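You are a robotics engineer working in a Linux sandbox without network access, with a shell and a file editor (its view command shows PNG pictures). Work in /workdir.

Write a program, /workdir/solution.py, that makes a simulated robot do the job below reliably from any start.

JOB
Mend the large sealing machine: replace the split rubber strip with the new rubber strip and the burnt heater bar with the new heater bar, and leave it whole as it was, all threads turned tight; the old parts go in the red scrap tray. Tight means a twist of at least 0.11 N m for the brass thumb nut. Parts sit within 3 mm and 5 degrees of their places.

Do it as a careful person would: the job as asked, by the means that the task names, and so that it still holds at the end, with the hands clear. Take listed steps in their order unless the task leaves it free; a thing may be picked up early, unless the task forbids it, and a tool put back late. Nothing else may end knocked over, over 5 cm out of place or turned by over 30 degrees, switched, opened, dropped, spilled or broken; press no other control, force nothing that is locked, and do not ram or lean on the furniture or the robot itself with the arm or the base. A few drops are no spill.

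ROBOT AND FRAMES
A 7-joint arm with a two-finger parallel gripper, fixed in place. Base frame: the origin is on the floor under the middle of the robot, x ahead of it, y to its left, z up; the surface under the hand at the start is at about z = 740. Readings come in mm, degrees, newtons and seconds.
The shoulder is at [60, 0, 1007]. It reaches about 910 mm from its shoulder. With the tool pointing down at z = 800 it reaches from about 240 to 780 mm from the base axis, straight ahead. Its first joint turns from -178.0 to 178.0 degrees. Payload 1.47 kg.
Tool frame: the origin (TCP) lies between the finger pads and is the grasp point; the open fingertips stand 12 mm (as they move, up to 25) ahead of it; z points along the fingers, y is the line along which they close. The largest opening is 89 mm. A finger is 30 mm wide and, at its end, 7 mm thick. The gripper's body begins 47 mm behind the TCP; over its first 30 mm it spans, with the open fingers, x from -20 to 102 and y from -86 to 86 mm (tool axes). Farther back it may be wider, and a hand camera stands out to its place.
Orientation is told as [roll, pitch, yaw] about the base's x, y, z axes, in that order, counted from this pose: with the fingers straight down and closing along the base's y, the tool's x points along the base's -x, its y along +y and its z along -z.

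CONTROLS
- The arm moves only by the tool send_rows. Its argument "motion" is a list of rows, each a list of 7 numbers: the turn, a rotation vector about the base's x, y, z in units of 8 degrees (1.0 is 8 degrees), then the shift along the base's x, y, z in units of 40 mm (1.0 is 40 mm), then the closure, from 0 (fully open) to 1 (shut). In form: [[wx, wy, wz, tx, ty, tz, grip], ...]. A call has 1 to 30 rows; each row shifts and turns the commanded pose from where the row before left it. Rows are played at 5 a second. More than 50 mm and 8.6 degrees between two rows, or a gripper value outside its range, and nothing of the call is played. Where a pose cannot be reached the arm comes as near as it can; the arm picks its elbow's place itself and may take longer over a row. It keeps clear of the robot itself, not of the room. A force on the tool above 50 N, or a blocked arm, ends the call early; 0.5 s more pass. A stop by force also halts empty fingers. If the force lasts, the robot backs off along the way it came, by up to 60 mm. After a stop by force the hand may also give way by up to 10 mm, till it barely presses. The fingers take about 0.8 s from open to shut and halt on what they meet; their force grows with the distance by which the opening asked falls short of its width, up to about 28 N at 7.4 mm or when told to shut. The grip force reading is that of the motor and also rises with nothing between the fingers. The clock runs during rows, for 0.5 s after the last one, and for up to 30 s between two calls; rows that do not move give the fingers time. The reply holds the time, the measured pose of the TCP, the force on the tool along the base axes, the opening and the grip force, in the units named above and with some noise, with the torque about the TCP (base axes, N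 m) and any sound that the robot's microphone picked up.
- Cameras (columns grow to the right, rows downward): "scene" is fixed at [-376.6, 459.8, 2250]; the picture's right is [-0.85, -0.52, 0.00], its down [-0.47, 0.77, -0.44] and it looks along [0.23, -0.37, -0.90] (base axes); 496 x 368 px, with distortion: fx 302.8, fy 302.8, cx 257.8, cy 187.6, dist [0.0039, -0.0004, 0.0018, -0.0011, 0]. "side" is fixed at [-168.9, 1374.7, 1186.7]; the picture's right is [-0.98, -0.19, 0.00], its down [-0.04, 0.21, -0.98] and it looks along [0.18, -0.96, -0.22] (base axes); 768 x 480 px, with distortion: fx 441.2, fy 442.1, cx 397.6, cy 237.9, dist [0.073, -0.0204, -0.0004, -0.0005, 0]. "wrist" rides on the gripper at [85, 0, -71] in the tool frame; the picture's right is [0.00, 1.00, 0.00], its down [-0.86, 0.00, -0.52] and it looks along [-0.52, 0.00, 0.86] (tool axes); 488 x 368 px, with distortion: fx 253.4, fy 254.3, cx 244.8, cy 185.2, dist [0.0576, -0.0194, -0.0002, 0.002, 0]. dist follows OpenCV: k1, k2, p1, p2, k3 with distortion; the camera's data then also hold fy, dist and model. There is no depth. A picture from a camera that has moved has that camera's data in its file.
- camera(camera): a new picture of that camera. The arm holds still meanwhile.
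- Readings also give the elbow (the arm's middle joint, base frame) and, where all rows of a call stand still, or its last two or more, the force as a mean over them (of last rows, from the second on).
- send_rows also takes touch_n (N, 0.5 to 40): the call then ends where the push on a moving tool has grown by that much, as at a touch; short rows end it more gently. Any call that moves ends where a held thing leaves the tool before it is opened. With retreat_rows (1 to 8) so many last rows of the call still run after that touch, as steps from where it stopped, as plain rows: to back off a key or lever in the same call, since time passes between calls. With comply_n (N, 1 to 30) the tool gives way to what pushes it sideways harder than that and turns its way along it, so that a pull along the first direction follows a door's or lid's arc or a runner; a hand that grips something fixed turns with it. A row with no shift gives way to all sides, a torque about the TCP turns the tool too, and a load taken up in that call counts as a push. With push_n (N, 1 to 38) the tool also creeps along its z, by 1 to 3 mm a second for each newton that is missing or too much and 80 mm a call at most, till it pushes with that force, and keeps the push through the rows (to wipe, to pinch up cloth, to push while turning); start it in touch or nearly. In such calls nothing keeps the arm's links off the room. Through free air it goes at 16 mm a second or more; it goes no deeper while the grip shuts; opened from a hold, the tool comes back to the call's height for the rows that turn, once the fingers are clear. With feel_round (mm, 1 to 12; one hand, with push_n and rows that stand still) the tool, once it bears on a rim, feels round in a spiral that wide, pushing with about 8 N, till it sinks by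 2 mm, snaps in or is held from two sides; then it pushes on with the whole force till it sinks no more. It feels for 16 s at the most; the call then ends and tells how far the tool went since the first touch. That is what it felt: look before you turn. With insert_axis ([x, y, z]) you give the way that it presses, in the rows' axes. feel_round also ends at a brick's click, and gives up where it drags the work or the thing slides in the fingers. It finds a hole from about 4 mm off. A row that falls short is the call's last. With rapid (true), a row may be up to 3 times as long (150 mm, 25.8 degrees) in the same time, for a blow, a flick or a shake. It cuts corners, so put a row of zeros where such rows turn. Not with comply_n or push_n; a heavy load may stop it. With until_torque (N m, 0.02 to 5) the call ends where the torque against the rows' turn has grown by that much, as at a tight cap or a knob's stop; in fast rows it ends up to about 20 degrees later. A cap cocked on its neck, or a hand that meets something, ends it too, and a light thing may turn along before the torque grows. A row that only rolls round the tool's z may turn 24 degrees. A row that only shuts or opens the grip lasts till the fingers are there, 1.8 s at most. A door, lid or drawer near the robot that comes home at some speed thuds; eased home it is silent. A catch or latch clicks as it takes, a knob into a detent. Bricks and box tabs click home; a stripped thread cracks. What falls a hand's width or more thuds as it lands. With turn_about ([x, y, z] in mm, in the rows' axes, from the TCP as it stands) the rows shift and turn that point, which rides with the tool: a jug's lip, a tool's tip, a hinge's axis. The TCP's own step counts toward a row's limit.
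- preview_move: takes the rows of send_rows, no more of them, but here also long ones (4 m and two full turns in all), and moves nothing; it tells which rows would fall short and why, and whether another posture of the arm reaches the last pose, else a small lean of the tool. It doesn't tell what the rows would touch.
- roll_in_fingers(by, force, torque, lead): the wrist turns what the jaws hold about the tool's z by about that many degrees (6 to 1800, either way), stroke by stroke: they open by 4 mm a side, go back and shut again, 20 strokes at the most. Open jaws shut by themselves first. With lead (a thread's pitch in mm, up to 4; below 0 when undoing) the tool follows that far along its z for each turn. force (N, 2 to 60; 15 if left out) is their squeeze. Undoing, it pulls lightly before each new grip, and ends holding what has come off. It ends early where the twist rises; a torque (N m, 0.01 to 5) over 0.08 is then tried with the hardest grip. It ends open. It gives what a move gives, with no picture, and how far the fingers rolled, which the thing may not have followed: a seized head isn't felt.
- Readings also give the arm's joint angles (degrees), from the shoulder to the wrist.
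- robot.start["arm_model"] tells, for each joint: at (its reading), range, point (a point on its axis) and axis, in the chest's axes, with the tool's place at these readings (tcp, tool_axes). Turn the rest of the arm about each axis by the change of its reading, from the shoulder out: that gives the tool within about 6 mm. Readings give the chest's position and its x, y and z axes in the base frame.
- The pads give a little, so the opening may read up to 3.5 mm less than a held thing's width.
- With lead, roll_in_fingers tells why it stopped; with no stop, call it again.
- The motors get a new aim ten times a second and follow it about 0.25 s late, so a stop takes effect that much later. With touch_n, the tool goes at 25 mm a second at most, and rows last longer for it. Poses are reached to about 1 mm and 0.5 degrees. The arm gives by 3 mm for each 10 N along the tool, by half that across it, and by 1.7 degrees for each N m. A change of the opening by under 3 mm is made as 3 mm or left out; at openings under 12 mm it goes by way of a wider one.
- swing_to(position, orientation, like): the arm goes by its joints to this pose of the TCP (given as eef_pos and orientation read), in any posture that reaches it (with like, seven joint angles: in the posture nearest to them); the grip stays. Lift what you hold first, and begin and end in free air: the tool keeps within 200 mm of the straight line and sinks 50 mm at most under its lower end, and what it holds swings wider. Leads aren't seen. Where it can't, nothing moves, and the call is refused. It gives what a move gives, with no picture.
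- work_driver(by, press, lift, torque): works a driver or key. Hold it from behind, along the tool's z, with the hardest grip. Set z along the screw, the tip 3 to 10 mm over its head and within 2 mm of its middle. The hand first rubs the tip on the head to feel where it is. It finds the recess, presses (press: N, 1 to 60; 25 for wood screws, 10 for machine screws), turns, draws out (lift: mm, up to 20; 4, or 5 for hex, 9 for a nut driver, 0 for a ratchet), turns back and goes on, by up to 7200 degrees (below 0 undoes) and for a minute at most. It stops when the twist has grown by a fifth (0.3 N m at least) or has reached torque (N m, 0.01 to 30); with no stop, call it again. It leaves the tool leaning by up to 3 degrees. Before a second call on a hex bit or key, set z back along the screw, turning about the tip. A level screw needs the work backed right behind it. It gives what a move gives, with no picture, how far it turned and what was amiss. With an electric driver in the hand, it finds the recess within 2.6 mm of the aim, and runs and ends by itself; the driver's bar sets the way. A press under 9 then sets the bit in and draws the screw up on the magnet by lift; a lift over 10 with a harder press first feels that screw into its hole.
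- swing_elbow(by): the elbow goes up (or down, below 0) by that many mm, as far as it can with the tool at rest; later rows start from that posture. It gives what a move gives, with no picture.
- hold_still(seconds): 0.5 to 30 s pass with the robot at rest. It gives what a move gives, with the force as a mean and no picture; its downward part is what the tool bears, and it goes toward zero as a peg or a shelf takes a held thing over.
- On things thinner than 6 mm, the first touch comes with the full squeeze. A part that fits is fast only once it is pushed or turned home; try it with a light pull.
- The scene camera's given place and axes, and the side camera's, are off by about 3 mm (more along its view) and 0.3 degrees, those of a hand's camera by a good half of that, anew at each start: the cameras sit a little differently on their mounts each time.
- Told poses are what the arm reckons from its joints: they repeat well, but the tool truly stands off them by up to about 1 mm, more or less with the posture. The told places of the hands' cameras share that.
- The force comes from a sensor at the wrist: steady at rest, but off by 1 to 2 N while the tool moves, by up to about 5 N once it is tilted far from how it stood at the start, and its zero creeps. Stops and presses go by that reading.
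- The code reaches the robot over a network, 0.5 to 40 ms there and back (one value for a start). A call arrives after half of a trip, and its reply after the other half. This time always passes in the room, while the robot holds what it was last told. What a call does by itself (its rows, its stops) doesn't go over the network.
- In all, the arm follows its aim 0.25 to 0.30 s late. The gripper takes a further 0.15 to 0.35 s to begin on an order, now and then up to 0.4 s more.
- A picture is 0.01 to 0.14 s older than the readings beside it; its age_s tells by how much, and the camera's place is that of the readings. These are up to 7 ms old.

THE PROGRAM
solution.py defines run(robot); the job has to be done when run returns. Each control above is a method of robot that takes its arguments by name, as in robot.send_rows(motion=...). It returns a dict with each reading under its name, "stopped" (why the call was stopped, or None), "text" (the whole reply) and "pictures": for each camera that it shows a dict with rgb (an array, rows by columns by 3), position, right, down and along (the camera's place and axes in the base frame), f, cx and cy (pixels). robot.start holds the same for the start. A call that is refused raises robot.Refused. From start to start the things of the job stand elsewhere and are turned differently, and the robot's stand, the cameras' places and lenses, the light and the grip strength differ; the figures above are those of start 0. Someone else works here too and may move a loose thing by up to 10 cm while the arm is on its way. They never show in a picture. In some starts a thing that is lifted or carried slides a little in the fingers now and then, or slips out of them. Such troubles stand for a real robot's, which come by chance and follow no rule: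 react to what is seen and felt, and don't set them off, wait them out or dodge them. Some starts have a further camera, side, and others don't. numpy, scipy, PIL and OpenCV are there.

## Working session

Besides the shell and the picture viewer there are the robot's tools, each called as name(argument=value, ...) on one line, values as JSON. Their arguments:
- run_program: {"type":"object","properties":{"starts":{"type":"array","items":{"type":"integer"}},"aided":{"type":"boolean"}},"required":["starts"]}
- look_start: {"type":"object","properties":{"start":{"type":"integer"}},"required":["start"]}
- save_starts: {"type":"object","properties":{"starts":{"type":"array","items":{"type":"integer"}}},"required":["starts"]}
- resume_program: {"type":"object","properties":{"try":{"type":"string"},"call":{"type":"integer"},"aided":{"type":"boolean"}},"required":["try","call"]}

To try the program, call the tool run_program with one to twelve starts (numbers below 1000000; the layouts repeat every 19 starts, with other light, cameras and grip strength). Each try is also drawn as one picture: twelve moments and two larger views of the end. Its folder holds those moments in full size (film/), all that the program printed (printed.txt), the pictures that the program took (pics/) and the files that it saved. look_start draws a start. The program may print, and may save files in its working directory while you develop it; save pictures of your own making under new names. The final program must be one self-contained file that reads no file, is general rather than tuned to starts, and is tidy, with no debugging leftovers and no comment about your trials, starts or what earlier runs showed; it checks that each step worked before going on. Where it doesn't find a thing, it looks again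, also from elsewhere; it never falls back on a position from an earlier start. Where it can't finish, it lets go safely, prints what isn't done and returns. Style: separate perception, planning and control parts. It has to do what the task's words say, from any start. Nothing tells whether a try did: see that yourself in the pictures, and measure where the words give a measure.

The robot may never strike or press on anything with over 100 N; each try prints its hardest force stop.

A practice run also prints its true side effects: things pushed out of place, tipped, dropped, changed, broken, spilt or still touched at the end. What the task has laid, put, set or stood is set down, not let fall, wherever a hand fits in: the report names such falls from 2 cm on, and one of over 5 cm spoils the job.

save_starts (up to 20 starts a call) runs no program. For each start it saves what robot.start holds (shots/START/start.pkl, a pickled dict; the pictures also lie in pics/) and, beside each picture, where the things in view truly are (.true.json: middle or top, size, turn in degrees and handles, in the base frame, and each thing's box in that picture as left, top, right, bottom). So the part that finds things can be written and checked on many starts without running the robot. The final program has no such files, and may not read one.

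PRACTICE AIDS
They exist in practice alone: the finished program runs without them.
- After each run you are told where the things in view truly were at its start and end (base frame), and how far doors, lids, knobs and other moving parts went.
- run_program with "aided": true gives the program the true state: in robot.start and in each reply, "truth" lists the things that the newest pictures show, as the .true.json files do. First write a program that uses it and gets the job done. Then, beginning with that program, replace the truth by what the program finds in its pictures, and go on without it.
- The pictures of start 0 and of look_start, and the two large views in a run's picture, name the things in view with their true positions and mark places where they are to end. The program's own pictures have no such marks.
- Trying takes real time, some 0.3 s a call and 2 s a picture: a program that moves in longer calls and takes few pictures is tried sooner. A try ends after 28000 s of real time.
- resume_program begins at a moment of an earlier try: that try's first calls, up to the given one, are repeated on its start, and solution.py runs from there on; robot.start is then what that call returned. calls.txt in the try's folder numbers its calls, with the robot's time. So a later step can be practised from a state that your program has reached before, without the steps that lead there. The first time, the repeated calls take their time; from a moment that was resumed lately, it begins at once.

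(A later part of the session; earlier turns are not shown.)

run_program(starts=[2,3,5,10,11,16], aided=true)

```text
start 2: the program ran to its end; ended at 1575 s after 962 calls; force stops 0; side effects: none; picture: runs/024_start2/film.png
truly, at the start (base frame, mm): large vacuum sealer middle [333.0, 229.0, 758.0], turned -94.0 degrees; new heater bar middle [593.0, 154.0, 746.0], turned -89.0 degrees; brass thumb nut middle [314.0, 353.0, 773.0], turned -94.0 degrees; brass thumb nut middle [296.0, 109.0, 773.0], turned -94.0 degrees; foam ring middle [347.0, 228.0, 768.0], turned -94.0 degrees; foam ring middle [423.0, 223.0, 768.0], turned -94.0 degrees; new rubber strip middle [534.0, 214.0, 745.0], turned -84.0 degrees; split rubber strip middle [464.0, 220.0, 767.0], turned -94.0 degrees; burnt heater bar middle [305.0, 231.0, 767.0], turned -94.0 degrees; scrap top [443.0, -98.0, 744.0], turned -80.0 degrees; large sealer lid middle [436.0, 222.0, 752.0], turned to 180.0 degrees (shut 0.0, open 180.0); red scrap tray middle [443.0, -98.0, 751.0], turned -80.0 degrees; white card box lid flap middle [413.0, 419.0, 741.0], turned to 0.0 degrees (shut 90.0, open 0.0); leaflet middle [749.0, 158.0, 873.0], turned -87.0 degrees; white card box right lid wing middle [322.0, 498.0, 741.0], turned to 0.0 degrees (shut 90.0, open 0.0)
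truly, at the end (base frame, mm): large vacuum sealer middle [334.0, 241.0, 758.0], turned -95.0 degrees; new heater bar middle [411.0, 119.0, 780.0], turned 124.0 degrees; brass thumb nut middle [361.0, 363.0, 773.0], turned -90.0 degrees; brass thumb nut middle [323.0, 125.0, 774.0], turned 122.0 degrees; foam ring middle [349.0, 240.0, 768.0], turned -95.0 degrees; foam ring middle [464.0, 228.0, 775.0], turned -93.0 degrees; new rubber strip middle [466.0, 229.0, 767.0], turned 85.0 degrees; split rubber strip middle [438.0, -72.0, 751.0], turned -169.0 degrees; burnt heater bar middle [445.0, -100.0, 750.0], turned -169.0 degrees; scrap top [443.0, -98.0, 744.0], turned -80.0 degrees; large sealer lid middle [437.0, 232.0, 752.0], turned to 180.0 degrees (shut 0.0, open 180.0); white card box lid flap middle [413.0, 419.0, 741.0], turned to 0.0 degrees (shut 90.0, open 0.0); leaflet middle [749.0, 158.0, 873.0], turned -87.0 degrees; red scrap tray middle [443.0, -98.0, 751.0], turned -80.0 degrees; white card box lid middle [413.0, 500.0, 741.0], turned to 0.0 degrees (shut 90.0, open 0.0); white card box left lid wing middle [504.0, 498.0, 741.0], turned to 0.0 degrees (shut 90.0, open 0.0)
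truly, parts that move: large sealer lid turns from 0 (shut) to 180 (open) degrees: 180 at the start, 180 to 180 on the way, 180 at the end; white card box lid flap turns from 90 (shut) to 0 (open) degrees: 0 at the start, 0 to 0 on the way, 0 at the end; white card box right lid wing turns from 90 (shut) to 0 (open) degrees: 0 at the start, 0 to 0 on the way, 0 at the end; white card box right back ear turns from 90 (shut) to 0 (open) degrees: 0 at the start, 0 to 0 on the way, 0 at the end; white card box lid turns from 90 (shut) to 0 (open) degrees: 0 at the start, 0 to 0 on the way, 0 at the end; white card box right side turns from 90 (shut) to 0 (open) degrees: 0 at the start, 0 to 0 on the way, 0 at the end; white card box back wall turns from 90 (shut) to 0 (open) degrees: -0 at the start, -0 to -0 on the way, -0 at the end; white card box left lid wing turns from 90 (shut) to 0 (open) degrees: 0 at the start, 0 to 0 on the way, 0 at the end
the new strip was not seen at rest
the new strip was not seen at rest
the new heater bar did not go into its place
the new heater bar did not go into its place
the new heater bar did not go into its place
the new heater bar did not go into its place
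the machine was not where it had been
Gave up, as the machine was not where it had been. Not done: put in the new bar; bed the new bar in its recess; put back the first nut; tighten the first nut; put back the second nut; tighten the second nut.

start 3: the program ran to its end; ended at 926 s after 505 calls; force stops 0; side effects: none; picture: runs/024_start3/film.png
truly, at the start (base frame, mm): large vacuum sealer middle [482.0, 327.0, 758.0], turned -96.0 degrees; new heater bar middle [574.0, 105.0, 746.0], turned 175.0 degrees; brass thumb nut middle [468.0, 452.0, 773.0], turned -96.0 degrees; brass thumb nut middle [441.0, 209.0, 773.0], turned -96.0 degrees; foam ring middle [496.0, 326.0, 768.0], turned -96.0 degrees; foam ring middle [572.0, 317.0, 768.0], turned -96.0 degrees; new rubber strip middle [764.0, 300.0, 745.0], turned -107.0 degrees; split rubber strip middle [613.0, 313.0, 767.0], turned -96.0 degrees; burnt heater bar middle [454.0, 330.0, 767.0], turned -96.0 degrees; scrap top [592.0, 10.0, 744.0], turned -92.0 degrees; white card box right lid wing middle [472.0, 598.0, 741.0], turned to 0.0 degrees (shut 90.0, open 0.0)
truly, at the end (base frame, mm): large vacuum sealer middle [481.0, 327.0, 758.0], turned -96.0 degrees; new heater bar middle [454.0, 331.0, 767.0], turned -96.0 degrees; brass thumb nut middle [467.0, 452.0, 773.0], turned 104.0 degrees; brass thumb nut middle [440.0, 209.0, 773.0], turned -9.0 degrees; foam ring middle [495.0, 326.0, 768.0], turned -96.0 degrees; foam ring middle [571.0, 318.0, 768.0], turned -96.0 degrees; new rubber strip middle [613.0, 313.0, 767.0], turned 84.0 degrees; split rubber strip middle [594.0, 37.0, 751.0], turned 177.0 degrees; burnt heater bar middle [593.0, 8.0, 750.0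], turned 179.0 degrees; scrap top [592.0, 10.0, 744.0], turned -92.0 degrees; large sealer lid middle [584.0, 316.0, 752.0], turned to 180.0 degrees (shut 0.0, open 180.0); white card box lid flap middle [563.0, 519.0, 741.0], turned to 0.0 degrees (shut 90.0, open 0.0); white card box right lid wing middle [472.0, 598.0, 741.0], turned to 0.0 degrees (shut 90.0, open 0.0); white card box lid middle [563.0, 600.0, 741.0], turned to 0.0 degrees (shut 90.0, open 0.0)
truly, parts that move: white card box right lid wing turns from 90 (shut) to 0 (open) degrees: 0 at the start, 0 to 0 on the way, 0 at the end; large sealer lid turns from 0 (shut) to 180 (open) degrees: 180 at the start, 180 to 180 on the way, 180 at the end; white card box lid flap turns from 90 (shut) to 0 (open) degrees: 0 at the start, 0 to 0 on the way, 0 at the end; white card box lid turns from 90 (shut) to 0 (open) degrees: 0 at the start, 0 to 0 on the way, 0 at the end; white card box left lid wing turns from 90 (shut) to 0 (open) degrees: 0 at the start, 0 to 0 on the way, 0 at the end; white card box right back ear turns from 90 (shut) to 0 (open) degrees: 0 at the start, 0 to 0 on the way, 0 at the end
A nut is tight, at 0.16 N m.
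A nut is tight, at 0.21 N m.

start 5: the program ran to its end; ended at 874 s after 483 calls; force stops 0; side effects: none; picture: runs/024_start5/film.png
truly, at the start (base frame, mm): large vacuum sealer middle [452.0, 309.0, 758.0], turned -101.0 degrees; new heater bar middle [648.0, 287.0, 746.0], turned -93.0 degrees; brass thumb nut middle [448.0, 435.0, 773.0], turned -101.0 degrees; brass thumb nut middle [401.0, 195.0, 773.0], turned -101.0 degrees; foam ring middle [466.0, 307.0, 768.0], turned -101.0 degrees; foam ring middle [540.0, 292.0, 768.0], turned -101.0 degrees; new rubber strip middle [694.0, 305.0, 747.0], turned -89.0 degrees; split rubber strip middle [581.0, 284.0, 767.0], turned -101.0 degrees; burnt heater bar middle [424.0, 315.0, 767.0], turned -101.0 degrees; scrap top [547.0, -11.0, 744.0], turned -95.0 degrees; red scrap tray middle [547.0, -11.0, 751.0], turned -95.0 degrees; large sealer lid middle [553.0, 290.0, 752.0], turned to 180.0 degrees (shut 0.0, open 180.0)
truly, at the end (base frame, mm): large vacuum sealer middle [451.0, 310.0, 758.0], turned -101.0 degrees; new heater bar middle [424.0, 316.0, 767.0], turned -101.0 degrees; brass thumb nut middle [447.0, 435.0, 773.0], turned 56.0 degrees; brass thumb nut middle [400.0, 195.0, 773.0], turned -59.0 degrees; foam ring middle [465.0, 307.0, 768.0], turned -101.0 degrees; foam ring middle [539.0, 292.0, 768.0], turned -101.0 degrees; new rubber strip middle [581.0, 284.0, 767.0], turned -101.0 degrees; split rubber strip middle [549.0, 17.0, 751.0], turned 174.0 degrees; burnt heater bar middle [547.0, -13.0, 750.0], turned 175.0 degrees; scrap top [547.0, -11.0, 744.0], turned -95.0 degrees; large sealer lid middle [553.0, 290.0, 752.0], turned to 180.0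 degrees (shut 0.0, open 180.0); white card box lid flap middle [513.0, 519.0, 741.0], turned to 0.0 degrees (shut 90.0, open 0.0); white card box right lid wing middle [422.0, 598.0, 741.0], turned to 0.0 degrees (shut 90.0, open 0.0); white card box lid middle [513.0, 600.0, 741.0], turned to 0.0 degrees (shut 90.0, open 0.0)
truly, parts that move: large sealer lid turns from 0 (shut) to 180 (open) degrees: 180 at the start, 180 to 180 on the way, 180 at the end; white card box right lid wing turns from 90 (shut) to 0 (open) degrees: 0 at the start, 0 to 0 on the way, 0 at the end; white card box lid flap turns from 90 (shut) to 0 (open) degrees: 0 at the start, 0 to 0 on the way, 0 at the end; white card box lid turns from 90 (shut) to 0 (open) degrees: 0 at the start, 0 to 0 on the way, 0 at the end; white card box left lid wing turns from 90 (shut) to 0 (open) degrees: 0 at the start, 0 to 0 on the way, 0 at the end; white card box right back ear turns from 90 (shut) to 0 (open) degrees: 0 at the start, 0 to 0 on the way, 0 at the end
A nut is tight, at 0.20 N m.
A nut is tight, at 0.20 N m.

start 10: the program ran to its end; ended at 870 s after 496 calls; force stops 0; side effects: none; picture: runs/024_start10/film.png
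truly, at the start (base frame, mm): large vacuum sealer middle [431.0, 241.0, 758.0], turned -94.0 degrees; new heater bar middle [608.0, 210.0, 746.0], turned -93.0 degrees; brass thumb nut middle [412.0, 365.0, 773.0], turned -94.0 degrees; brass thumb nut middle [394.0, 122.0, 773.0], turned -94.0 degrees; foam ring middle [445.0, 240.0, 768.0], turned -94.0 degrees; foam ring middle [521.0, 234.0, 768.0], turned -94.0 degrees; new rubber strip middle [648.0, 215.0, 747.0], turned -90.0 degrees; split rubber strip middle [563.0, 231.0, 767.0], turned -94.0 degrees; burnt heater bar middle [403.0, 243.0, 767.0], turned -94.0 degrees; scrap top [481.0, -88.0, 744.0], turned -74.0 degrees; large sealer lid middle [534.0, 233.0, 752.0], turned to 180.0 degrees (shut 0.0, open 180.0); white card box lid flap middle [463.0, 469.0, 741.0], turned to 0.0 degrees (shut 90.0, open 0.0); white card box right lid wing middle [372.0, 548.0, 741.0], turned to 0.0 degrees (shut 90.0, open 0.0); white card box lid middle [463.0, 550.0, 741.0], turned to 0.0 degrees (shut 90.0, open 0.0); white card box left lid wing middle [554.0, 548.0, 741.0], turned to 0.0 degrees (shut 90.0, open 0.0)
truly, at the end (base frame, mm): large vacuum sealer middle [430.0, 241.0, 758.0], turned -94.0 degrees; new heater bar middle [403.0, 242.0, 767.0], turned -94.0 degrees; brass thumb nut middle [411.0, 364.0, 773.0], turned 140.0 degrees; brass thumb nut middle [394.0, 121.0, 773.0], turned -20.0 degrees; foam ring middle [444.0, 240.0, 768.0], turned -94.0 degrees; foam ring middle [520.0, 234.0, 768.0], turned -94.0 degrees; new rubber strip middle [562.0, 231.0, 767.0], turned -94.0 degrees; split rubber strip middle [475.0, -63.0, 751.0], turned -165.0 degrees; burnt heater bar middle [482.0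, -90.0, 750.0], turned -165.0 degrees; scrap top [481.0, -88.0, 744.0], turned -74.0 degrees; large sealer lid middle [534.0, 233.0, 752.0], turned to 180.0 degrees (shut 0.0, open 180.0); white card box lid flap middle [463.0, 469.0, 741.0], turned to 0.0 degrees (shut 90.0, open 0.0); white card box right lid wing middle [372.0, 548.0, 741.0], turned to 0.0 degrees (shut 90.0, open 0.0); white card box lid middle [463.0, 550.0, 741.0], turned to 0.0 degrees (shut 90.0, open 0.0); white card box left lid wing middle [554.0, 548.0, 741.0], turned to 0.0 degrees (shut 90.0, open 0.0); white card box right back ear middle [363.0, 637.0, 741.0], turned to 0.0 degrees (shut 90.0, open 0.0)
truly, parts that move: large sealer lid turns from 0 (shut) to 180 (open) degrees: 180 at the start, 180 to 180 on the way, 180 at the end; white card box lid flap turns from 90 (shut) to 0 (open) degrees: 0 at the start, 0 to 0 on the way, 0 at the end; white card box right lid wing turns from 90 (shut) to 0 (open) degrees: 0 at the start, 0 to 0 on the way, 0 at the end; white card box lid turns from 90 (shut) to 0 (open) degrees: 0 at the start, 0 to 0 on the way, 0 at the end; white card box left lid wing turns from 90 (shut) to 0 (open) degrees: 0 at the start, 0 to 0 on the way, 0 at the end; white card box right back ear turns from 90 (shut) to 0 (open) degrees: 0 at the start, 0 to 0 on the way, 0 at the end; white card box back wall turns from 90 (shut) to 0 (open) degrees: -0 at the start, -0 to -0 on the way, -0 at the end
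A nut is tight, at 0.20 N m.
A nut is tight, at 0.18 N m.

start 11: the program ran to its end; ended at 967 s after 544 calls; force stops 0; side effects: none; picture: runs/024_start11/film.png
truly, at the start (base frame, mm): large vacuum sealer middle [432.0, 359.0, 759.0], turned -95.0 degrees; new heater bar middle [515.0, 132.0, 746.0], turned 173.0 degrees; brass thumb nut middle [414.0, 483.0, 775.0], turned -95.0 degrees; brass thumb nut middle [394.0, 239.0, 774.0], turned -95.0 degrees; foam ring middle [446.0, 357.0, 769.0], turned -95.0 degrees; foam ring middle [522.0, 351.0, 769.0], turned -95.0 degrees; new rubber strip middle [665.0, 286.0, 747.0], turned -113.0 degrees; split rubber strip middle [563.0, 348.0, 768.0], turned -95.0 degrees; burnt heater bar middle [404.0, 361.0, 768.0], turned -95.0 degrees; scrap top [564.0, 6.0, 744.0], turned -103.0 degrees; red scrap tray middle [564.0, 6.0, 751.0], turned -103.0 degrees; large sealer lid middle [535.0, 350.0, 753.0], turned to 180.0 degrees (shut 0.0, open 180.0)
truly, at the end (base frame, mm): large vacuum sealer middle [433.0, 358.0, 759.0], turned -95.0 degrees; new heater bar middle [405.0, 360.0, 768.0], turned 85.0 degrees; brass thumb nut middle [416.0, 482.0, 775.0], turned 66.0 degrees; brass thumb nut middle [394.0, 239.0, 774.0], turned -50.0 degrees; foam ring middle [447.0, 357.0, 769.0], turned -95.0 degrees; foam ring middle [522.0, 350.0, 769.0], turned -95.0 degrees; new rubber strip middle [564.0, 346.0, 768.0], turned -95.0 degrees; split rubber strip middle [570.0, 30.0, 751.0], turned 167.0 degrees; burnt heater bar middle [564.0, 2.0, 750.0], turned 167.0 degrees; scrap top [565.0, 6.0, 744.0], turned -103.0 degrees; large sealer lid middle [536.0, 349.0, 753.0], turned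 to 180.0 degrees (shut 0.0, open 180.0); white card box lid flap middle [513.0, 519.0, 742.0], turned to -0.3 degrees (shut 90.0, open 0.0); white card box right lid wing middle [422.0, 598.0, 742.0], turned to 0.1 degrees (shut 90.0, open 0.0); white card box lid middle [513.0, 600.0, 742.0], turned to 0.0 degrees (shut 90.0, open 0.0); white card box right back ear middle [413.0, 686.0, 742.0], turned to 0.0 degrees (shut 90.0, open 0.0)
truly, parts that move: large sealer lid turns from 0 (shut) to 180 (open) degrees: 180 at the start, 180 to 180 on the way, 180 at the end; white card box right lid wing turns from 90 (shut) to 0 (open) degrees: 0.1 at the start, 0 to 0.1 on the way, 0.1 at the end; white card box lid flap turns from 90 (shut) to 0 (open) degrees: -0.6 at the start, -0.6 to -0.3 on the way, -0.3 at the end; white card box lid turns from 90 (shut) to 0 (open) degrees: 0.1 at the start, 0 to 0.1 on the way, 0 at the end; white card box left lid wing turns from 90 (shut) to 0 (open) degrees: -0 at the start, -0 to -0 on the way, -0 at the end; white card box right back ear turns from 90 (shut) to 0 (open) degrees: 0 at the start, 0 to 0 on the way, 0 at the end; white card box left back ear turns from 90 (shut) to 0 (open) degrees: -0 at the start, -0 to -0 on the way, -0 at the end
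A nut is tight, at 0.16 N m.
the nut is not down on the bar
A nut is tight, at 0.20 N m.

start 16: the program ran to its end; ended at 710 s after 364 calls; force stops 0; side effects: none; picture: runs/024_start16/film.png
truly, at the start (base frame, mm): large vacuum sealer middle [476.0, 363.0, 759.0], turned -90.0 degrees; new heater bar middle [691.0, 334.0, 746.0], turned -104.0 degrees; brass thumb nut middle [448.0, 485.0, 776.0], turned -90.0 degrees; brass thumb nut middle [447.0, 241.0, 774.0], turned -90.0 degrees; foam ring middle [490.0, 363.0, 769.0], turned -90.0 degrees; foam ring middle [566.0, 363.0, 769.0], turned -90.0 degrees; new rubber strip middle [495.0, 130.0, 745.0], turned 23.0 degrees; split rubber strip middle [608.0, 363.0, 768.0], turned -90.0 degrees; burnt heater bar middle [448.0, 364.0, 769.0], turned -90.0 degrees; scrap top [569.0, -24.0, 744.0], turned -81.0 degrees; red scrap tray middle [569.0, -24.0, 751.0], turned -81.0 degrees
truly, at the end (base frame, mm): large vacuum sealer middle [476.0, 363.0, 759.0], turned -90.0 degrees; new heater bar middle [691.0, 334.0, 746.0], turned -104.0 degrees; brass thumb nut middle [448.0, 485.0, 776.0], turned -90.0 degrees; brass thumb nut middle [447.0, 242.0, 774.0], turned -90.0 degrees; foam ring middle [490.0, 363.0, 769.0], turned -90.0 degrees; foam ring middle [566.0, 363.0, 769.0], turned -90.0 degrees; new rubber strip middle [640.0, -46.0, 769.0], turned 100.0 degrees; split rubber strip middle [566.0, -6.0, 751.0], turned -171.0 degrees; burnt heater bar middle [448.0, 364.0, 769.0], turned -90.0 degrees; scrap top [570.0, -32.0, 744.0], turned -81.0 degrees; red scrap tray middle [570.0, -32.0, 751.0], turned -81.0 degrees
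truly, parts that move: white card box right lid wing turns from 90 (shut) to 0 (open) degrees: -0 at the start, -0 to -0 on the way, -0 at the end; large sealer lid turns from 0 (shut) to 180 (open) degrees: 180 at the start, 180 to 180 on the way, 180 at the end; white card box lid flap turns from 90 (shut) to 0 (open) degrees: -0.2 at the start, -0.2 to -0.2 on the way, -0.2 at the end; white card box lid turns from 90 (shut) to 0 (open) degrees: 0 at the start, 0 to 0 on the way, 0 at the end; white card box left lid wing turns from 90 (shut) to 0 (open) degrees: 0 at the start, 0 to 0 on the way, 0 at the end; white card box right back ear turns from 90 (shut) to 0 (open) degrees: -0 at the start, -0 to -0 on the way, -0 at the end
the fingers did not close on the new strip as they should
the new strip was not seen at rest
the new strip was not seen at rest
the new strip was not seen at rest
the new strip was not seen at rest
Gave up, as the new strip was not seen at rest. Not done: put in the new strip; press the new strip home; undo the first nut; undo the second nut; scrap the burnt bar; put in the new bar; bed the new bar in its recess; put back the first nut; tighten the first nut; put back the second nut; tighten the second nut.
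```

```bash
cd /workdir; grep -nE "STEP|PRINT|SCRAP|< spot|> (tip_over|pick|find|lay_on|feel_into|refind|fetch)" runs/024_start2/log.txt | cut -c1-170 | head -90
```

```text
1:STEP 0 at call 0
20: > find_machine
48: < spot True scrap tray 443.2 -97.3 740.6 y10.6 foot 0 TRUE 443 -98 751 y-80 t0 740 762
54: < spot True new strip 534.2 212.9 740.1 y96.0 foot -1 TRUE 534 214 745 y-84 t90 740 751
57: < spot True new heater bar 592.3 153.3 740.1 y90.9 foot 0 TRUE 593 154 746 y-89 t0 740 753
58:STEP 1 at call 38
83: > lay_on_tray 4.0
106:SCRAPVIEW 16 split strip 437.6 -72.0 746.1 -169.5
109:SCRAPFIT 436.6 -72.7 746.1 -169.0 0.5522388059701493 0.5238095238095238 TRUE 438 -72 751 y-170 t0 744 758
110:STEP 2 at call 69
112: > fetch new strip
141:  > tip_over new strip
158:   > pick new strip 8.100000000000001
348:PRINT the new strip was not seen at rest
350: > fetch new strip
514:PRINT the new strip was not seen at rest
516: > fetch new strip
545:  > pick new strip
578: > feel_into 7 2.6 2.0
598:STEP 3 at call 221
620:STEP 4 at call 237
684:STEP 5 at call 292
768:STEP 6 at call 367
785: > lay_on_tray 4.0
809:SCRAPVIEW 56 burnt heater bar 444.5 -100.0 746.7 -169.4
811:SCRAPFIT 448.4 -99.2 746.6 -168.9 0.5287356321839081 0.9642857142857143 TRUE 445 -100 750 y-169 t0 744 757
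812:STEP 7 at call 391
814: > fetch new heater bar
831:  > pick new heater bar
853: > feel_into 18.0 10 1.2
962:PRINT the new heater bar did not go into its place
964: > fetch new heater bar
965:  > lay_on_tray 3.0
1061:  > pick new heater bar
1082: > feel_into 18.0 10 1.2
1192:PRINT the new heater bar did not go into its place
1194: > fetch new heater bar
1195:  > lay_on_tray 3.0
1283:  > pick new heater bar
1304: > feel_into 18.0 10 1.2
1422:PRINT the new heater bar did not go into its place
1424: > fetch new heater bar
1425:  > lay_on_tray 3.0
1469:  > pick new heater bar
1490: > feel_into 18.0 10 1.2
1575:PRINT the new heater bar did not go into its place
1577: > fetch new heater bar
1578:  > lay_on_tray 3.0
1622:  > pick new heater bar
1643: > feel_into 18.0 10 1.2
1651:    > refind_machine
1656:PRINT the machine was not where it had been
1657:PRINT Gave up, as the machine was not where it had been. Not done: put in the new bar; bed the new bar in its recess; put back the first nut; tighten the first nut; 
```

View /workdir/runs/024_start2/film.png

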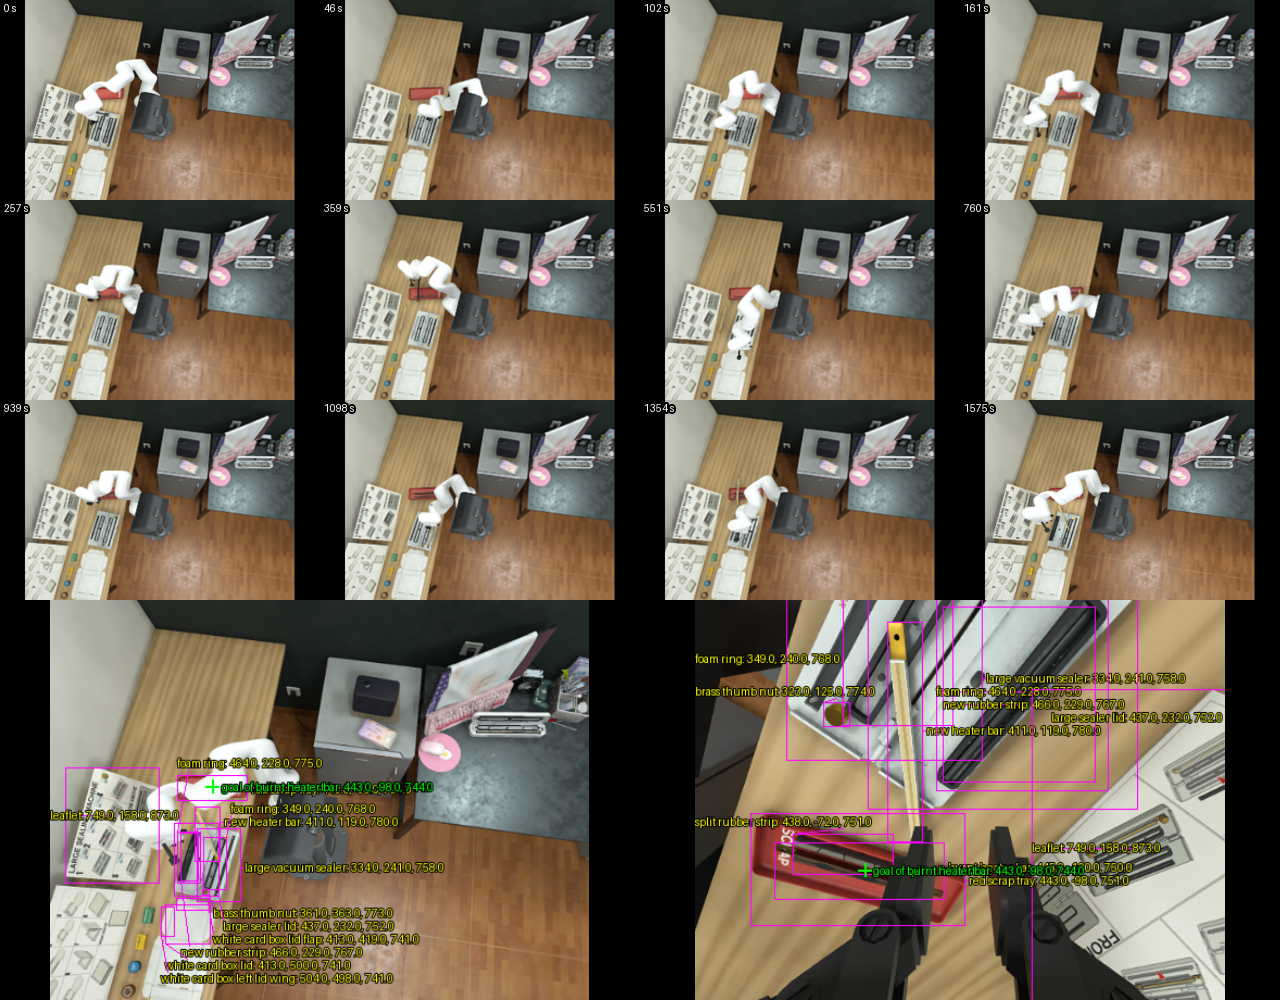

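```bash
cd /workdir && sed -n 180,250p runs/024_start2/log.txt | cut -c1-190
```

```text
       fit v22 n1 foot2 0.50 0.88 m1.99 z740.2 
       fit v22 n4 foot0 0.52 0.36 m3.85 z740.2 
       fit v22 n4 foot1 0.97 0.88 m0.69 z740.3 
       fit v22 n4 foot-1 0.98 1.00 m0.25 z740.2 
       fit v22 n4 foot2 0.51 0.46 m3.66 z740.2 
    < follow 0.2 new strip 534.5 213.6 740.2 y95.9 foot -1 TRUE 534 214 745 y-84 t90 740 751
    . #93 2r d[0.0 0.0 0.0] t166 p 534.0 213.3 812.9 o -0.2 0.1 -83.9 F -0.1 0.2 -0.2 T -0.02 -0.01 0.00 w 21.9 q7 -48   
    . #94 2r d[0.5 0.2 -33.0] t167 p 534.3 213.5 778.7 o -0.1 0.1 -84.4 F 0.2 0.2 -0.2 T -0.02 0.02 0.00 w 21.9 q7 -45   
    . #95 9r d[0.0 0.0 -10.8] touch t169 p 534.8 213.2 769.0 o -0.1 0.1 -84.4 F 0.0 0.1 -0.2 T -0.01 0.00 0.00 w 21.9 q7 -44   
    . #96 2r d[0.0 0.0 0.0] t171 p 534.8 213.2 769.0 o -0.1 0.1 -84.4 F -0.2 0.0 -0.1 T 0.00 -0.02 0.00 w 13.5 q7 -44   
    . #97 3r d[0.0 0.0 12.0] t172 p 534.8 213.3 781.1 o -0.1 0.1 -84.4 F 0.0 0.0 -0.3 T 0.00 0.00 -0.01 w 13.5 q7 -45   TRUE 535 214 758 y-84 t90 752 763
   . #98 30r d[-17.2 -324.1 39.7] t178 p 517.7 -110.6 820.6 o 0.2 0.0 172.1 F -0.1 0.4 -0.4 T -0.06 -0.02 -0.01 w 13.5 q7 6   TRUE 518 -111 797 y172 t90 791 803
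   . #99 14r d[0.0 0.0 -1.2] t182 p 517.8 -110.1 819.3 o 0.1 -0.2 100.4 F -0.4 0.2 -0.4 T -0.02 -0.07 0.00 w 13.5 q7 73   TRUE 518 -111 796 y100 t90 790 802
   . #100 9r d[-20.4 -4.0 -23.7] t184 p 498.1 -114.0 795.4 o -61.8 -0.3 99.9 F 3.5 -0.5 -2.6 T 0.07 -0.01 0.06 w 13.5 q7 5   TRUE 519 -111 784 y100 t28 775 794
   . #101 19r d[0.0 0.0 -18.0] touch t188 p 498.4 -114.1 781.4 o -61.8 -0.3 99.9 F 3.2 -0.6 -1.7 T 0.05 -0.05 0.06 w 13.5 q7 4 stopped in row 17: the force on the tool chan  TRUE 519 -111 77
   . #102 2r d[0.0 0.0 0.0] t190 p 498.4 -114.1 781.4 o -61.8 -0.3 99.9 F 3.0 -0.7 -2.5 T 0.09 -0.04 0.07 w 18.4 q7 4   
   . #103 10r d[-17.7 -3.2 -0.1] t192 p 480.2 -117.6 781.7 o -61.8 -0.3 99.9 F 3.3 -0.6 -2.4 T 0.08 -0.04 0.06 w 18.4 q7 3   
   . #104 3r d[0.0 0.0 50.0] t193 p 479.8 -117.6 831.2 o -61.8 -0.3 99.9 F 3.1 -0.8 -2.5 T 0.10 -0.05 0.09 w 18.4 q7 9   
   . #105 9r d[37.8 6.8 3.3] t196 p 518.0 -111.3 835.0 o -0.1 0.3 100.2 F -0.4 0.1 -0.1 T -0.02 -0.05 0.00 w 18.4 q7 78   
  . #106 2r d[0.0 0.0 0.0] t197 p 517.9 -111.2 834.8 o -0.1 0.2 100.2 F -0.3 0.2 -0.1 T -0.02 -0.05 0.00 w 39.7 q7 78   
  . #107 8r d[-19.1 88.5 -4.3] t199 p 498.1 -23.3 830.7 o 0.0 -0.3 100.1 F -0.3 0.0 -0.2 T -0.01 -0.04 0.00 w 39.7 q7 84   
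  . #108 2r d[0.0 0.0 0.0] t200 p 498.1 -23.2 830.7 o 0.0 -0.3 100.1 F -0.3 0.1 0.0 T -0.01 -0.04 0.00 w 39.7 q7 84   
    view 23
  > follow
     fit v23 n1 foot0 0.87 1.00 m0.42 z764.5 
     fit v23 n1 foot1 0.43 0.68 m2.73 z764.5 
     fit v23 n1 foot-1 0.22 0.68 m3.30 z764.5 
     fit v23 n1 foot2 0.89 0.65 m1.79 z764.5 
     fit v23 n1 foot0 0.87 1.00 m0.42 z764.5 
     fit v23 n1 foot1 0.22 0.68 m3.14 z764.5 
     fit v23 n1 foot-1 0.22 0.68 m3.30 z764.5 
     fit v23 n1 foot2 0.89 0.71 m1.72 z764.5 
  < follow 3.4 new strip 514.8 -113.9 764.5 y-78.9 foot 0 TRUE 515 -112 769 y101 t0 762 776
  . #110 2r d[-0.8 -2.4 -0.2] t201 p 497.1 -25.4 829.5 o 0.0 0.2 101.1 F -0.1 0.0 -0.1 T 0.00 -0.01 0.00 w 39.7 q7 84   
  . #111 2r d[0.0 0.0 0.0] t202 p 497.2 -25.3 829.6 o 0.0 0.2 101.1 F -0.1 0.2 -0.1 T -0.02 -0.02 -0.01 w 39.7 q7 84   
    view 24
  > follow
     fit v24 n1 foot0 0.89 1.00 m0.35 z764.4 
     fit v24 n1 foot1 0.46 0.68 m2.73 z764.5 
     fit v24 n1 foot-1 0.23 0.68 m3.18 z764.5 
     fit v24 n1 foot2 0.89 0.59 m1.71 z764.4 
     fit v24 n2 foot0 0.89 1.00 m0.54 z764.5 
     fit v24 n2 foot1 0.21 0.70 m3.29 z764.5 
     fit v24 n2 foot-1 0.23 0.66 m3.30 z764.5 
     fit v24 n2 foot2 0.87 0.74 m1.68 z764.4 
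  < follow 0.5 new strip 514.9 -114.1 764.5 y-78.9 foot 0 TRUE 515 -112 769 y101 t0 762 776
  . #113 30r d[-152.4 253.1 0.0] t209 p 345.3 227.1 830.0 o -0.1 0.1 -110.1 F 0.0 0.1 -0.2 T -0.02 0.00 0.00 w 39.7 q7 -39   
  . #114 20r d[187.1 -430.1 0.9] t214 p 533.1 -202.6 831.7 o -0.1 0.1 -78.8 F -0.3 0.2 -0.4 T -0.03 -0.04 0.00 w 39.7 q7 -122   
  . #115 2r d[0.0 0.0 0.0] t214 p 533.0 -202.5 831.7 o -0.1 0.1 -78.9 F -0.2 0.3 -0.4 T -0.05 -0.02 0.00 w 39.7 q7 -122   
    view 25
  > follow
     fit v25 n1 foot0 0.94 1.00 m0.50 z764.4 
     fit v25 n1 foot1 0.47 0.68 m2.71 z764.5 
     fit v25 n1 foot-1 0.47 0.68 m2.73 z764.5 
     fit v25 n1 foot2 0.79 0.59 m2.00 z764.4 
     fit v25 n1 foot0 0.94 1.00 m0.49 z764.4 
     fit v25 n1 foot1 0.47 0.68 m2.70 z764.5 
     fit v25 n1 foot-1 0.20 0.68 m3.33 z764.5 
     fit v25 n1 foot2 0.79 0.76 m1.90 z764.4 
  < follow 4.0 new strip 514.2 -110.2 764.4 y-79.0 foot 0 TRUE 515 -112 769 y101 t0 762 776
  . #117 2r d[-1.7 4.0 -1.3] t216 p 531.1 -198.2 830.3 o -0.1 0.1 -78.8 F -0.2 0.1 -0.3 T -0.01 -0.03 0.00 w 39.7 q7 -121   
  . #118 2r d[0.0 0.0 0.0] t217 p 531.2 -198.3 830.3 o -0.1 0.1 -78.8 F 0.0 0.2 -0.1 T -0.04 0.00 0.00 w 39.7 q7 -121   
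    view 26
  > follow
     fit v26 n1 foot0 0.94 1.00 m0.55 z764.4 
     fit v26 n1 foot1 0.49 0.68 m2.59 z764.4 
     fit v26 n1 foot-1 0.22 0.64 m3.40 z764.4 
     fit v26 n1 foot2 0.74 0.76 m1.85 z764.4 
     fit v26 n2 foot0 0.91 1.00 m0.62 z764.4 
     fit v26 n2 foot1 0.48 0.68 m2.68 z764.4 
     fit v26 n2 foot-1 0.22 0.64 m3.42 z764.4 
```

```bash
cd /workdir && sed -n 812,885p runs/024_start2/log.txt | cut -c1-200
```

```text
STEP 7 at call 391
> fit_bar
 > fetch new heater bar
  . #392 2r d[0.0 0.0 0.0] t723 p 444.5 -100.4 833.7 o -0.1 0.2 -168.9 F -0.4 0.0 0.0 T 0.00 -0.06 -0.01 w 40.5 q7 -26   
  . #393 24r d[149.6 135.7 -27.6] t729 p 594.3 35.3 806.5 o -0.1 0.1 -89.3 F -0.4 0.1 0.2 T 0.00 -0.07 -0.01 w 40.5 q7 -91   
  . #394 2r d[0.0 0.0 0.0] t730 p 594.3 35.1 806.7 o -0.1 0.1 -89.3 F -0.4 0.2 -0.1 T -0.03 -0.05 0.00 w 40.5 q7 -91   
    view 57
  > follow
     fit v57 n1 foot0 0.98 1.00 m0.17 z740.1 
     fit v57 n1 foot0 0.98 1.00 m0.17 z740.1 
  < follow 1.4 new heater bar 592.9 154.2 740.1 y90.7 foot 0 TRUE 593 154 746 y-89 t0 740 753
  . #396 30r d[-249.5 192.7 10.3] t736 p 344.5 228.3 816.8 o 0.1 0.2 122.0 F -0.4 -0.2 0.1 T 0.04 -0.05 0.00 w 40.5 q7 96   
  . #397 15r d[245.6 43.5 -10.9] t740 p 590.3 271.5 805.6 o 0.0 0.0 90.9 F -0.3 -0.2 -0.2 T 0.03 -0.04 0.00 w 40.5 q7 118   
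  . #398 2r d[0.0 0.0 0.0] t741 p 590.3 271.5 805.9 o 0.0 -0.1 90.9 F -0.4 0.0 0.0 T 0.00 -0.06 0.00 w 40.5 q7 118   
    view 58
  > follow
     fit v58 n1 foot0 1.00 1.00 m0.22 z740.0 
     fit v58 n2 foot0 0.99 1.00 m0.29 z739.6 
  < follow 1.0 new heater bar 592.7 153.8 739.6 y90.8 foot 0 TRUE 593 154 746 y-89 t0 740 753
  > pick new heater bar
   . #400 2r d[0.0 0.0 0.0] t742 p 590.4 271.5 805.9 o 0.0 -0.1 90.9 F -0.4 -0.1 0.0 T 0.03 -0.05 -0.01 w 26.5 q7 118   
   . #401 30r d[-245.6 -43.7 11.1] t749 p 344.8 228.1 817.0 o 0.2 0.0 -112.8 F -0.4 0.2 -0.2 T -0.02 -0.04 -0.01 w 26.5 q7 -29   
   . #402 14r d[247.1 -22.0 -2.4] t752 p 591.6 206.5 814.3 o 0.2 0.0 -89.4 F -0.5 0.0 -0.2 T 0.00 -0.07 0.00 w 26.5 q7 -70   
   . #403 2r d[0.0 0.0 0.0] t753 p 591.7 206.5 814.5 o 0.2 0.0 -89.4 F -0.5 0.0 -0.1 T 0.00 -0.07 -0.01 w 26.5 q7 -70   
     view 59
   > follow
      fit v59 n1 foot0 0.86 0.83 m1.35 z739.6 
      fit v59 n3 foot0 0.91 0.88 m0.93 z739.6 
   < follow 0.3 new heater bar 592.6 153.7 739.6 y90.8 foot 0 TRUE 593 154 746 y-89 t0 740 753
   . #405 2r d[0.2 -0.7 0.1] t754 p 591.5 205.6 814.6 o 0.2 0.0 -88.9 F -0.4 0.1 -0.1 T -0.01 -0.05 0.00 w 26.5 q7 -71   
   . #406 2r d[0.0 0.0 0.0] t755 p 591.5 205.6 814.6 o 0.2 0.0 -88.9 F -0.4 0.1 0.0 T -0.01 -0.04 0.00 w 26.5 q7 -71   
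     view 60
   > follow
      fit v60 n1 foot0 0.86 0.83 m1.32 z739.5 
      fit v60 n4 foot0 0.89 0.86 m1.08 z739.6 
   < follow 0.1 new heater bar 592.6 153.7 739.6 y90.8 foot 0 TRUE 593 154 746 y-89 t0 740 753
   . #408 2r d[0.0 0.0 0.0] t757 p 591.5 205.6 814.6 o 0.2 0.0 -88.9 F -0.3 0.0 0.0 T 0.00 -0.03 0.00 w 21.3 q7 -71   
   . #409 2r d[0.4 0.1 -32.1] t758 p 592.2 206.1 782.3 o -0.4 -0.1 -89.5 F -0.5 -0.3 -0.2 T 0.04 -0.08 0.00 w 21.3 q7 -71   
   . #410 9r d[0.0 0.0 -11.8] touch t760 p 592.2 205.6 770.4 o -0.3 -0.1 -89.4 F -0.4 0.0 0.1 T 0.01 -0.05 -0.01 w 21.3 q7 -71   
   . #411 2r d[0.0 0.0 0.0] t761 p 592.3 205.6 770.5 o -0.3 -0.1 -89.4 F -0.2 -0.1 0.2 T -0.01 -0.04 -0.01 w 14.0 q7 -71   
   . #412 3r d[0.0 0.0 12.0] t762 p 592.0 205.9 782.4 o -0.3 0.0 -89.4 F -0.4 0.0 -1.0 T 0.04 -0.06 0.00 w 14.0 q7 -71   TRUE 593 154 758 y-89 t0 752 765
 > feel_into 18.0 10 1.2
  > sight 18.0
   . #413 18r d[-282.3 90.5 29.7] t767 p 309.7 295.8 812.7 o 0.0 -0.6 -94.0 F -0.3 1.2 1.8 T -0.41 -0.04 0.01 w 14.0 q7 -35   TRUE 306 244 788 y-94 t1 781 796
   . #414 2r d[0.0 0.0 0.0] t768 p 309.8 295.6 812.7 o 0.0 -0.6 -94.1 F -0.3 0.9 1.9 T -0.38 -0.03 0.00 w 14.0 q7 -35   TRUE 306 244 788 y-94 t1 781 796
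     view 61
     fit v61 n1 foot0 0.72 0.79 m1.48 z782.3 held -52.13 0.01 30.95 pitch 0.21 yaw 0.05 was -51.84 -0.00 31.03
   > machine_here
      fit v61 n1 foot0 1.00 1.00 m0.04 z740.1 
   < machine_here local -0.00 0.04 -0.00 0.10
  . #416 2r d[-1.1 -12.9 -2.7] t769 p 309.4 283.5 809.8 o -0.1 -0.2 -94.1 F -0.3 1.0 1.4 T -0.35 -0.04 0.01 w 14.0 q7 -37   TRUE 306 232 787 y-94 t2 777 797
  . #417 4r d[-0.7 -0.8 0.2] t770 p 308.9 282.1 810.5 o 0.2 0.2 -94.2 F -0.8 0.5 1.8 T -0.39 -0.02 -0.08 w 14.0 q7 -37   TRUE 305 230 787 y-94 t2 778 796
  . #418 4r d[-0.2 0.6 -0.5] t771 p 308.0 283.2 809.4 o -0.2 -0.1 -93.8 F -0.3 0.8 1.8 T -0.36 -0.03 0.00 w 14.0 q7 -38   TRUE 305 231 786 y-94 t2 776 796
  . #419 4r d[0.7 -0.5 0.6] t773 p 308.9 281.9 810.4 o 0.2 0.2 -94.3 F -0.8 0.2 1.2 T -0.29 -0.04 -0.07 w 14.0 q7 -37   TRUE 305 231 787 y-94 t2 777 796
  . #420 4r d[-0.2 0.8 -0.4] t774 p 309.0 283.0 809.6 o -0.4 0.0 -93.9 F -0.6 0.8 1.0 T -0.27 -0.07 -0.01 w 14.0 q7 -38   TRUE 305 231 787 y-94 t2 776 797
  . #421 4r d[-0.3 -0.3 0.4] t776 p 308.6 282.5 809.8 o 0.3 0.2 -93.9 F -0.4 0.1 0.0 T -0.12 -0.02 -0.02 w 14.0 q7 -37   TRUE 305 231 787 y-94 t2 777 797
  . #422 16r d[0.0 0.0 -9.8] touch t776 p 308.8 282.3 809.9 o 0.3 0.1 -94.0 F -0.5 0.1 0.0 T -0.07 -0.04 -0.03 w 14.0 q7 -37 stopped in row 2: the force on the tool chang  TRUE 305 231 787 y-94 t2 777
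  . #423 2r d[-0.1 0.4 2.1] t777 p 308.8 283.4 811.9 o -0.3 0.4 -94.0 F -0.4 -0.2 -1.2 T 0.07 -0.05 0.00 w 14.0 q7 -38   TRUE 305 232 788 y-94 t1 779 798
  . #424 2r d[-0.1 -0.7 -1.9] t778 p 308.9 282.2 809.8 o 0.4 -0.1 -94.0 F -0.3 -0.3 -1.1 T 0.10 -0.03 0.00 w 14.0 q7 -37   TRUE 305 230 787 y-94 t2 776 797
  . #425 4r d[-0.2 0.5 0.2] t780 p 307.8 282.9 810.4 o -0.1 -0.1 -94.0 F -0.6 0.0 -1.0 T 0.06 -0.08 -0.01 w 14.0 q7 -37   TRUE 304 232 788 y-94 t2 777 798
  . #426 4r d[0.9 -0.2 -0.4] t781 p 309.0 282.4 810.2 o -0.1 -0.1 -94.5 F -0.4 -0.1 -0.9 T 0.07 -0.06 -0.01 w 14.0 q7 -37   TRUE 305 231 787 y-95 t2 777 798
  . #427 4r d[-0.3 0.3 -0.2] t782 p 309.0 282.7 809.7 o -0.1 0.0 -94.0 F -0.4 -0.1 -1.0 T 0.07 -0.06 -0.01 w 14.0 q7 -38   TRUE 306 231 787 y-94 t2 776 797
  . #428 15r d[0.0 0.0 -9.7] touch t784 p 309.2 282.8 809.1 o -0.1 -0.1 -94.0 F -0.8 -0.1 -0.3 T -0.01 -0.09 -0.02 w 14.0 q7 -38 stopped in row 3: the force on the tool chang  TRUE 306 231 786 y-94 t2
  . #429 2r d[-0.5 -0.1 2.9] t784 p 307.9 282.8 812.2 o -0.1 0.0 -94.0 F -0.5 0.0 -0.9 T 0.06 -0.07 -0.01 w 14.0 q7 -38   TRUE 305 231 789 y-94 t2 779 799
  . #430 2r d[0.3 0.0 -2.2] t786 p 308.0 282.8 809.7 o 0.4 0.1 -93.9 F -0.4 0.0 -0.9 T 0.06 -0.05 -0.01 w 14.0 q7 -37   TRUE 305 231 787 y-94 t2 777 797
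  . #431 4r d[0.2 0.0 0.3] t787 p 309.1 283.2 810.1 o -0.1 0.1 -93.9 F -0.5 -0.1 -1.0 T 0.07 -0.08 -0.01 w 14.0 q7 -38   TRUE 306 232 787 y-94 t2 777 797
  . #432 4r d[-0.9 -0.4 -0.1] t788 p 308.1 282.8 810.1 o 0.0 -0.3 -94.4 F -0.4 0.0 -0.9 T 0.05 -0.05 0.00 w 14.0 q7 -37   TRUE 304 231 787 y-94 t2 776 798
  . #433 4r d[0.1 0.0 -0.1] t790 p 308.1 282.8 810.2 o -0.1 0.2 -93.9 F -0.3 0.0 -1.0 T 0.04 -0.05 -0.01 w 14.0 q7 -38   TRUE 305 231 787 y-94 t2 777 797
  . #434 16r d[0.0 0.0 -10.2] touch t791 p 308.0 282.6 809.8 o -0.2 0.2 -94.0 F -0.5 0.0 -0.9 T 0.04 -0.06 0.00 w 14.0 q7 -38 stopped in row 3: the force on the tool chang  TRUE 305 231 787 y-94 t2 77
  . #435 2r d[0.7 0.1 2.2] t792 p 309.0 282.9 811.9 o 0.0 -0.2 -93.9 F -0.6 0.1 -1.0 T 0.03 -0.09 -0.01 w 14.0 q7 -37   TRUE 306 231 789 y-94 t2 778 800
  . #436 2r d[0.2 0.2 -1.9] t793 p 309.0 283.1 810.2 o -0.1 -0.2 -93.9 F -0.6 -0.2 -1.1 T 0.08 -0.08 -0.01 w 14.0 q7 -37   TRUE 305 231 787 y-94 t2 776 798
  . #437 4r d[0.2 0.0 -0.2] t794 p 308.8 283.2 810.2 o 0.4 -0.1 -94.4 F -0.5 -0.2 -0.8 T 0.07 -0.06 -0.01 w 14.0 q7 -36   TRUE 305 231 787 y-94 t2 776 798
  . #438 4r d[0.4 -0.1 -0.2] t795 p 309.1 283.4 810.2 o -0.2 0.3 -93.9 F -0.4 0.2 -0.1 T -0.03 -0.07 0.00 w 14.0 q7 -38   TRUE 306 232 787 y-94 t2 777 797
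  . #439 4r d[0.1 -0.3 -0.2] t797 p 309.8 282.8 809.5 o -0.1 0.0 -94.4 F -0.6 0.0 -0.9 T 0.05 -0.08 0.00 w 14.0 q7 -37   TRUE 306 231 787 y-94 t2 776 797
```

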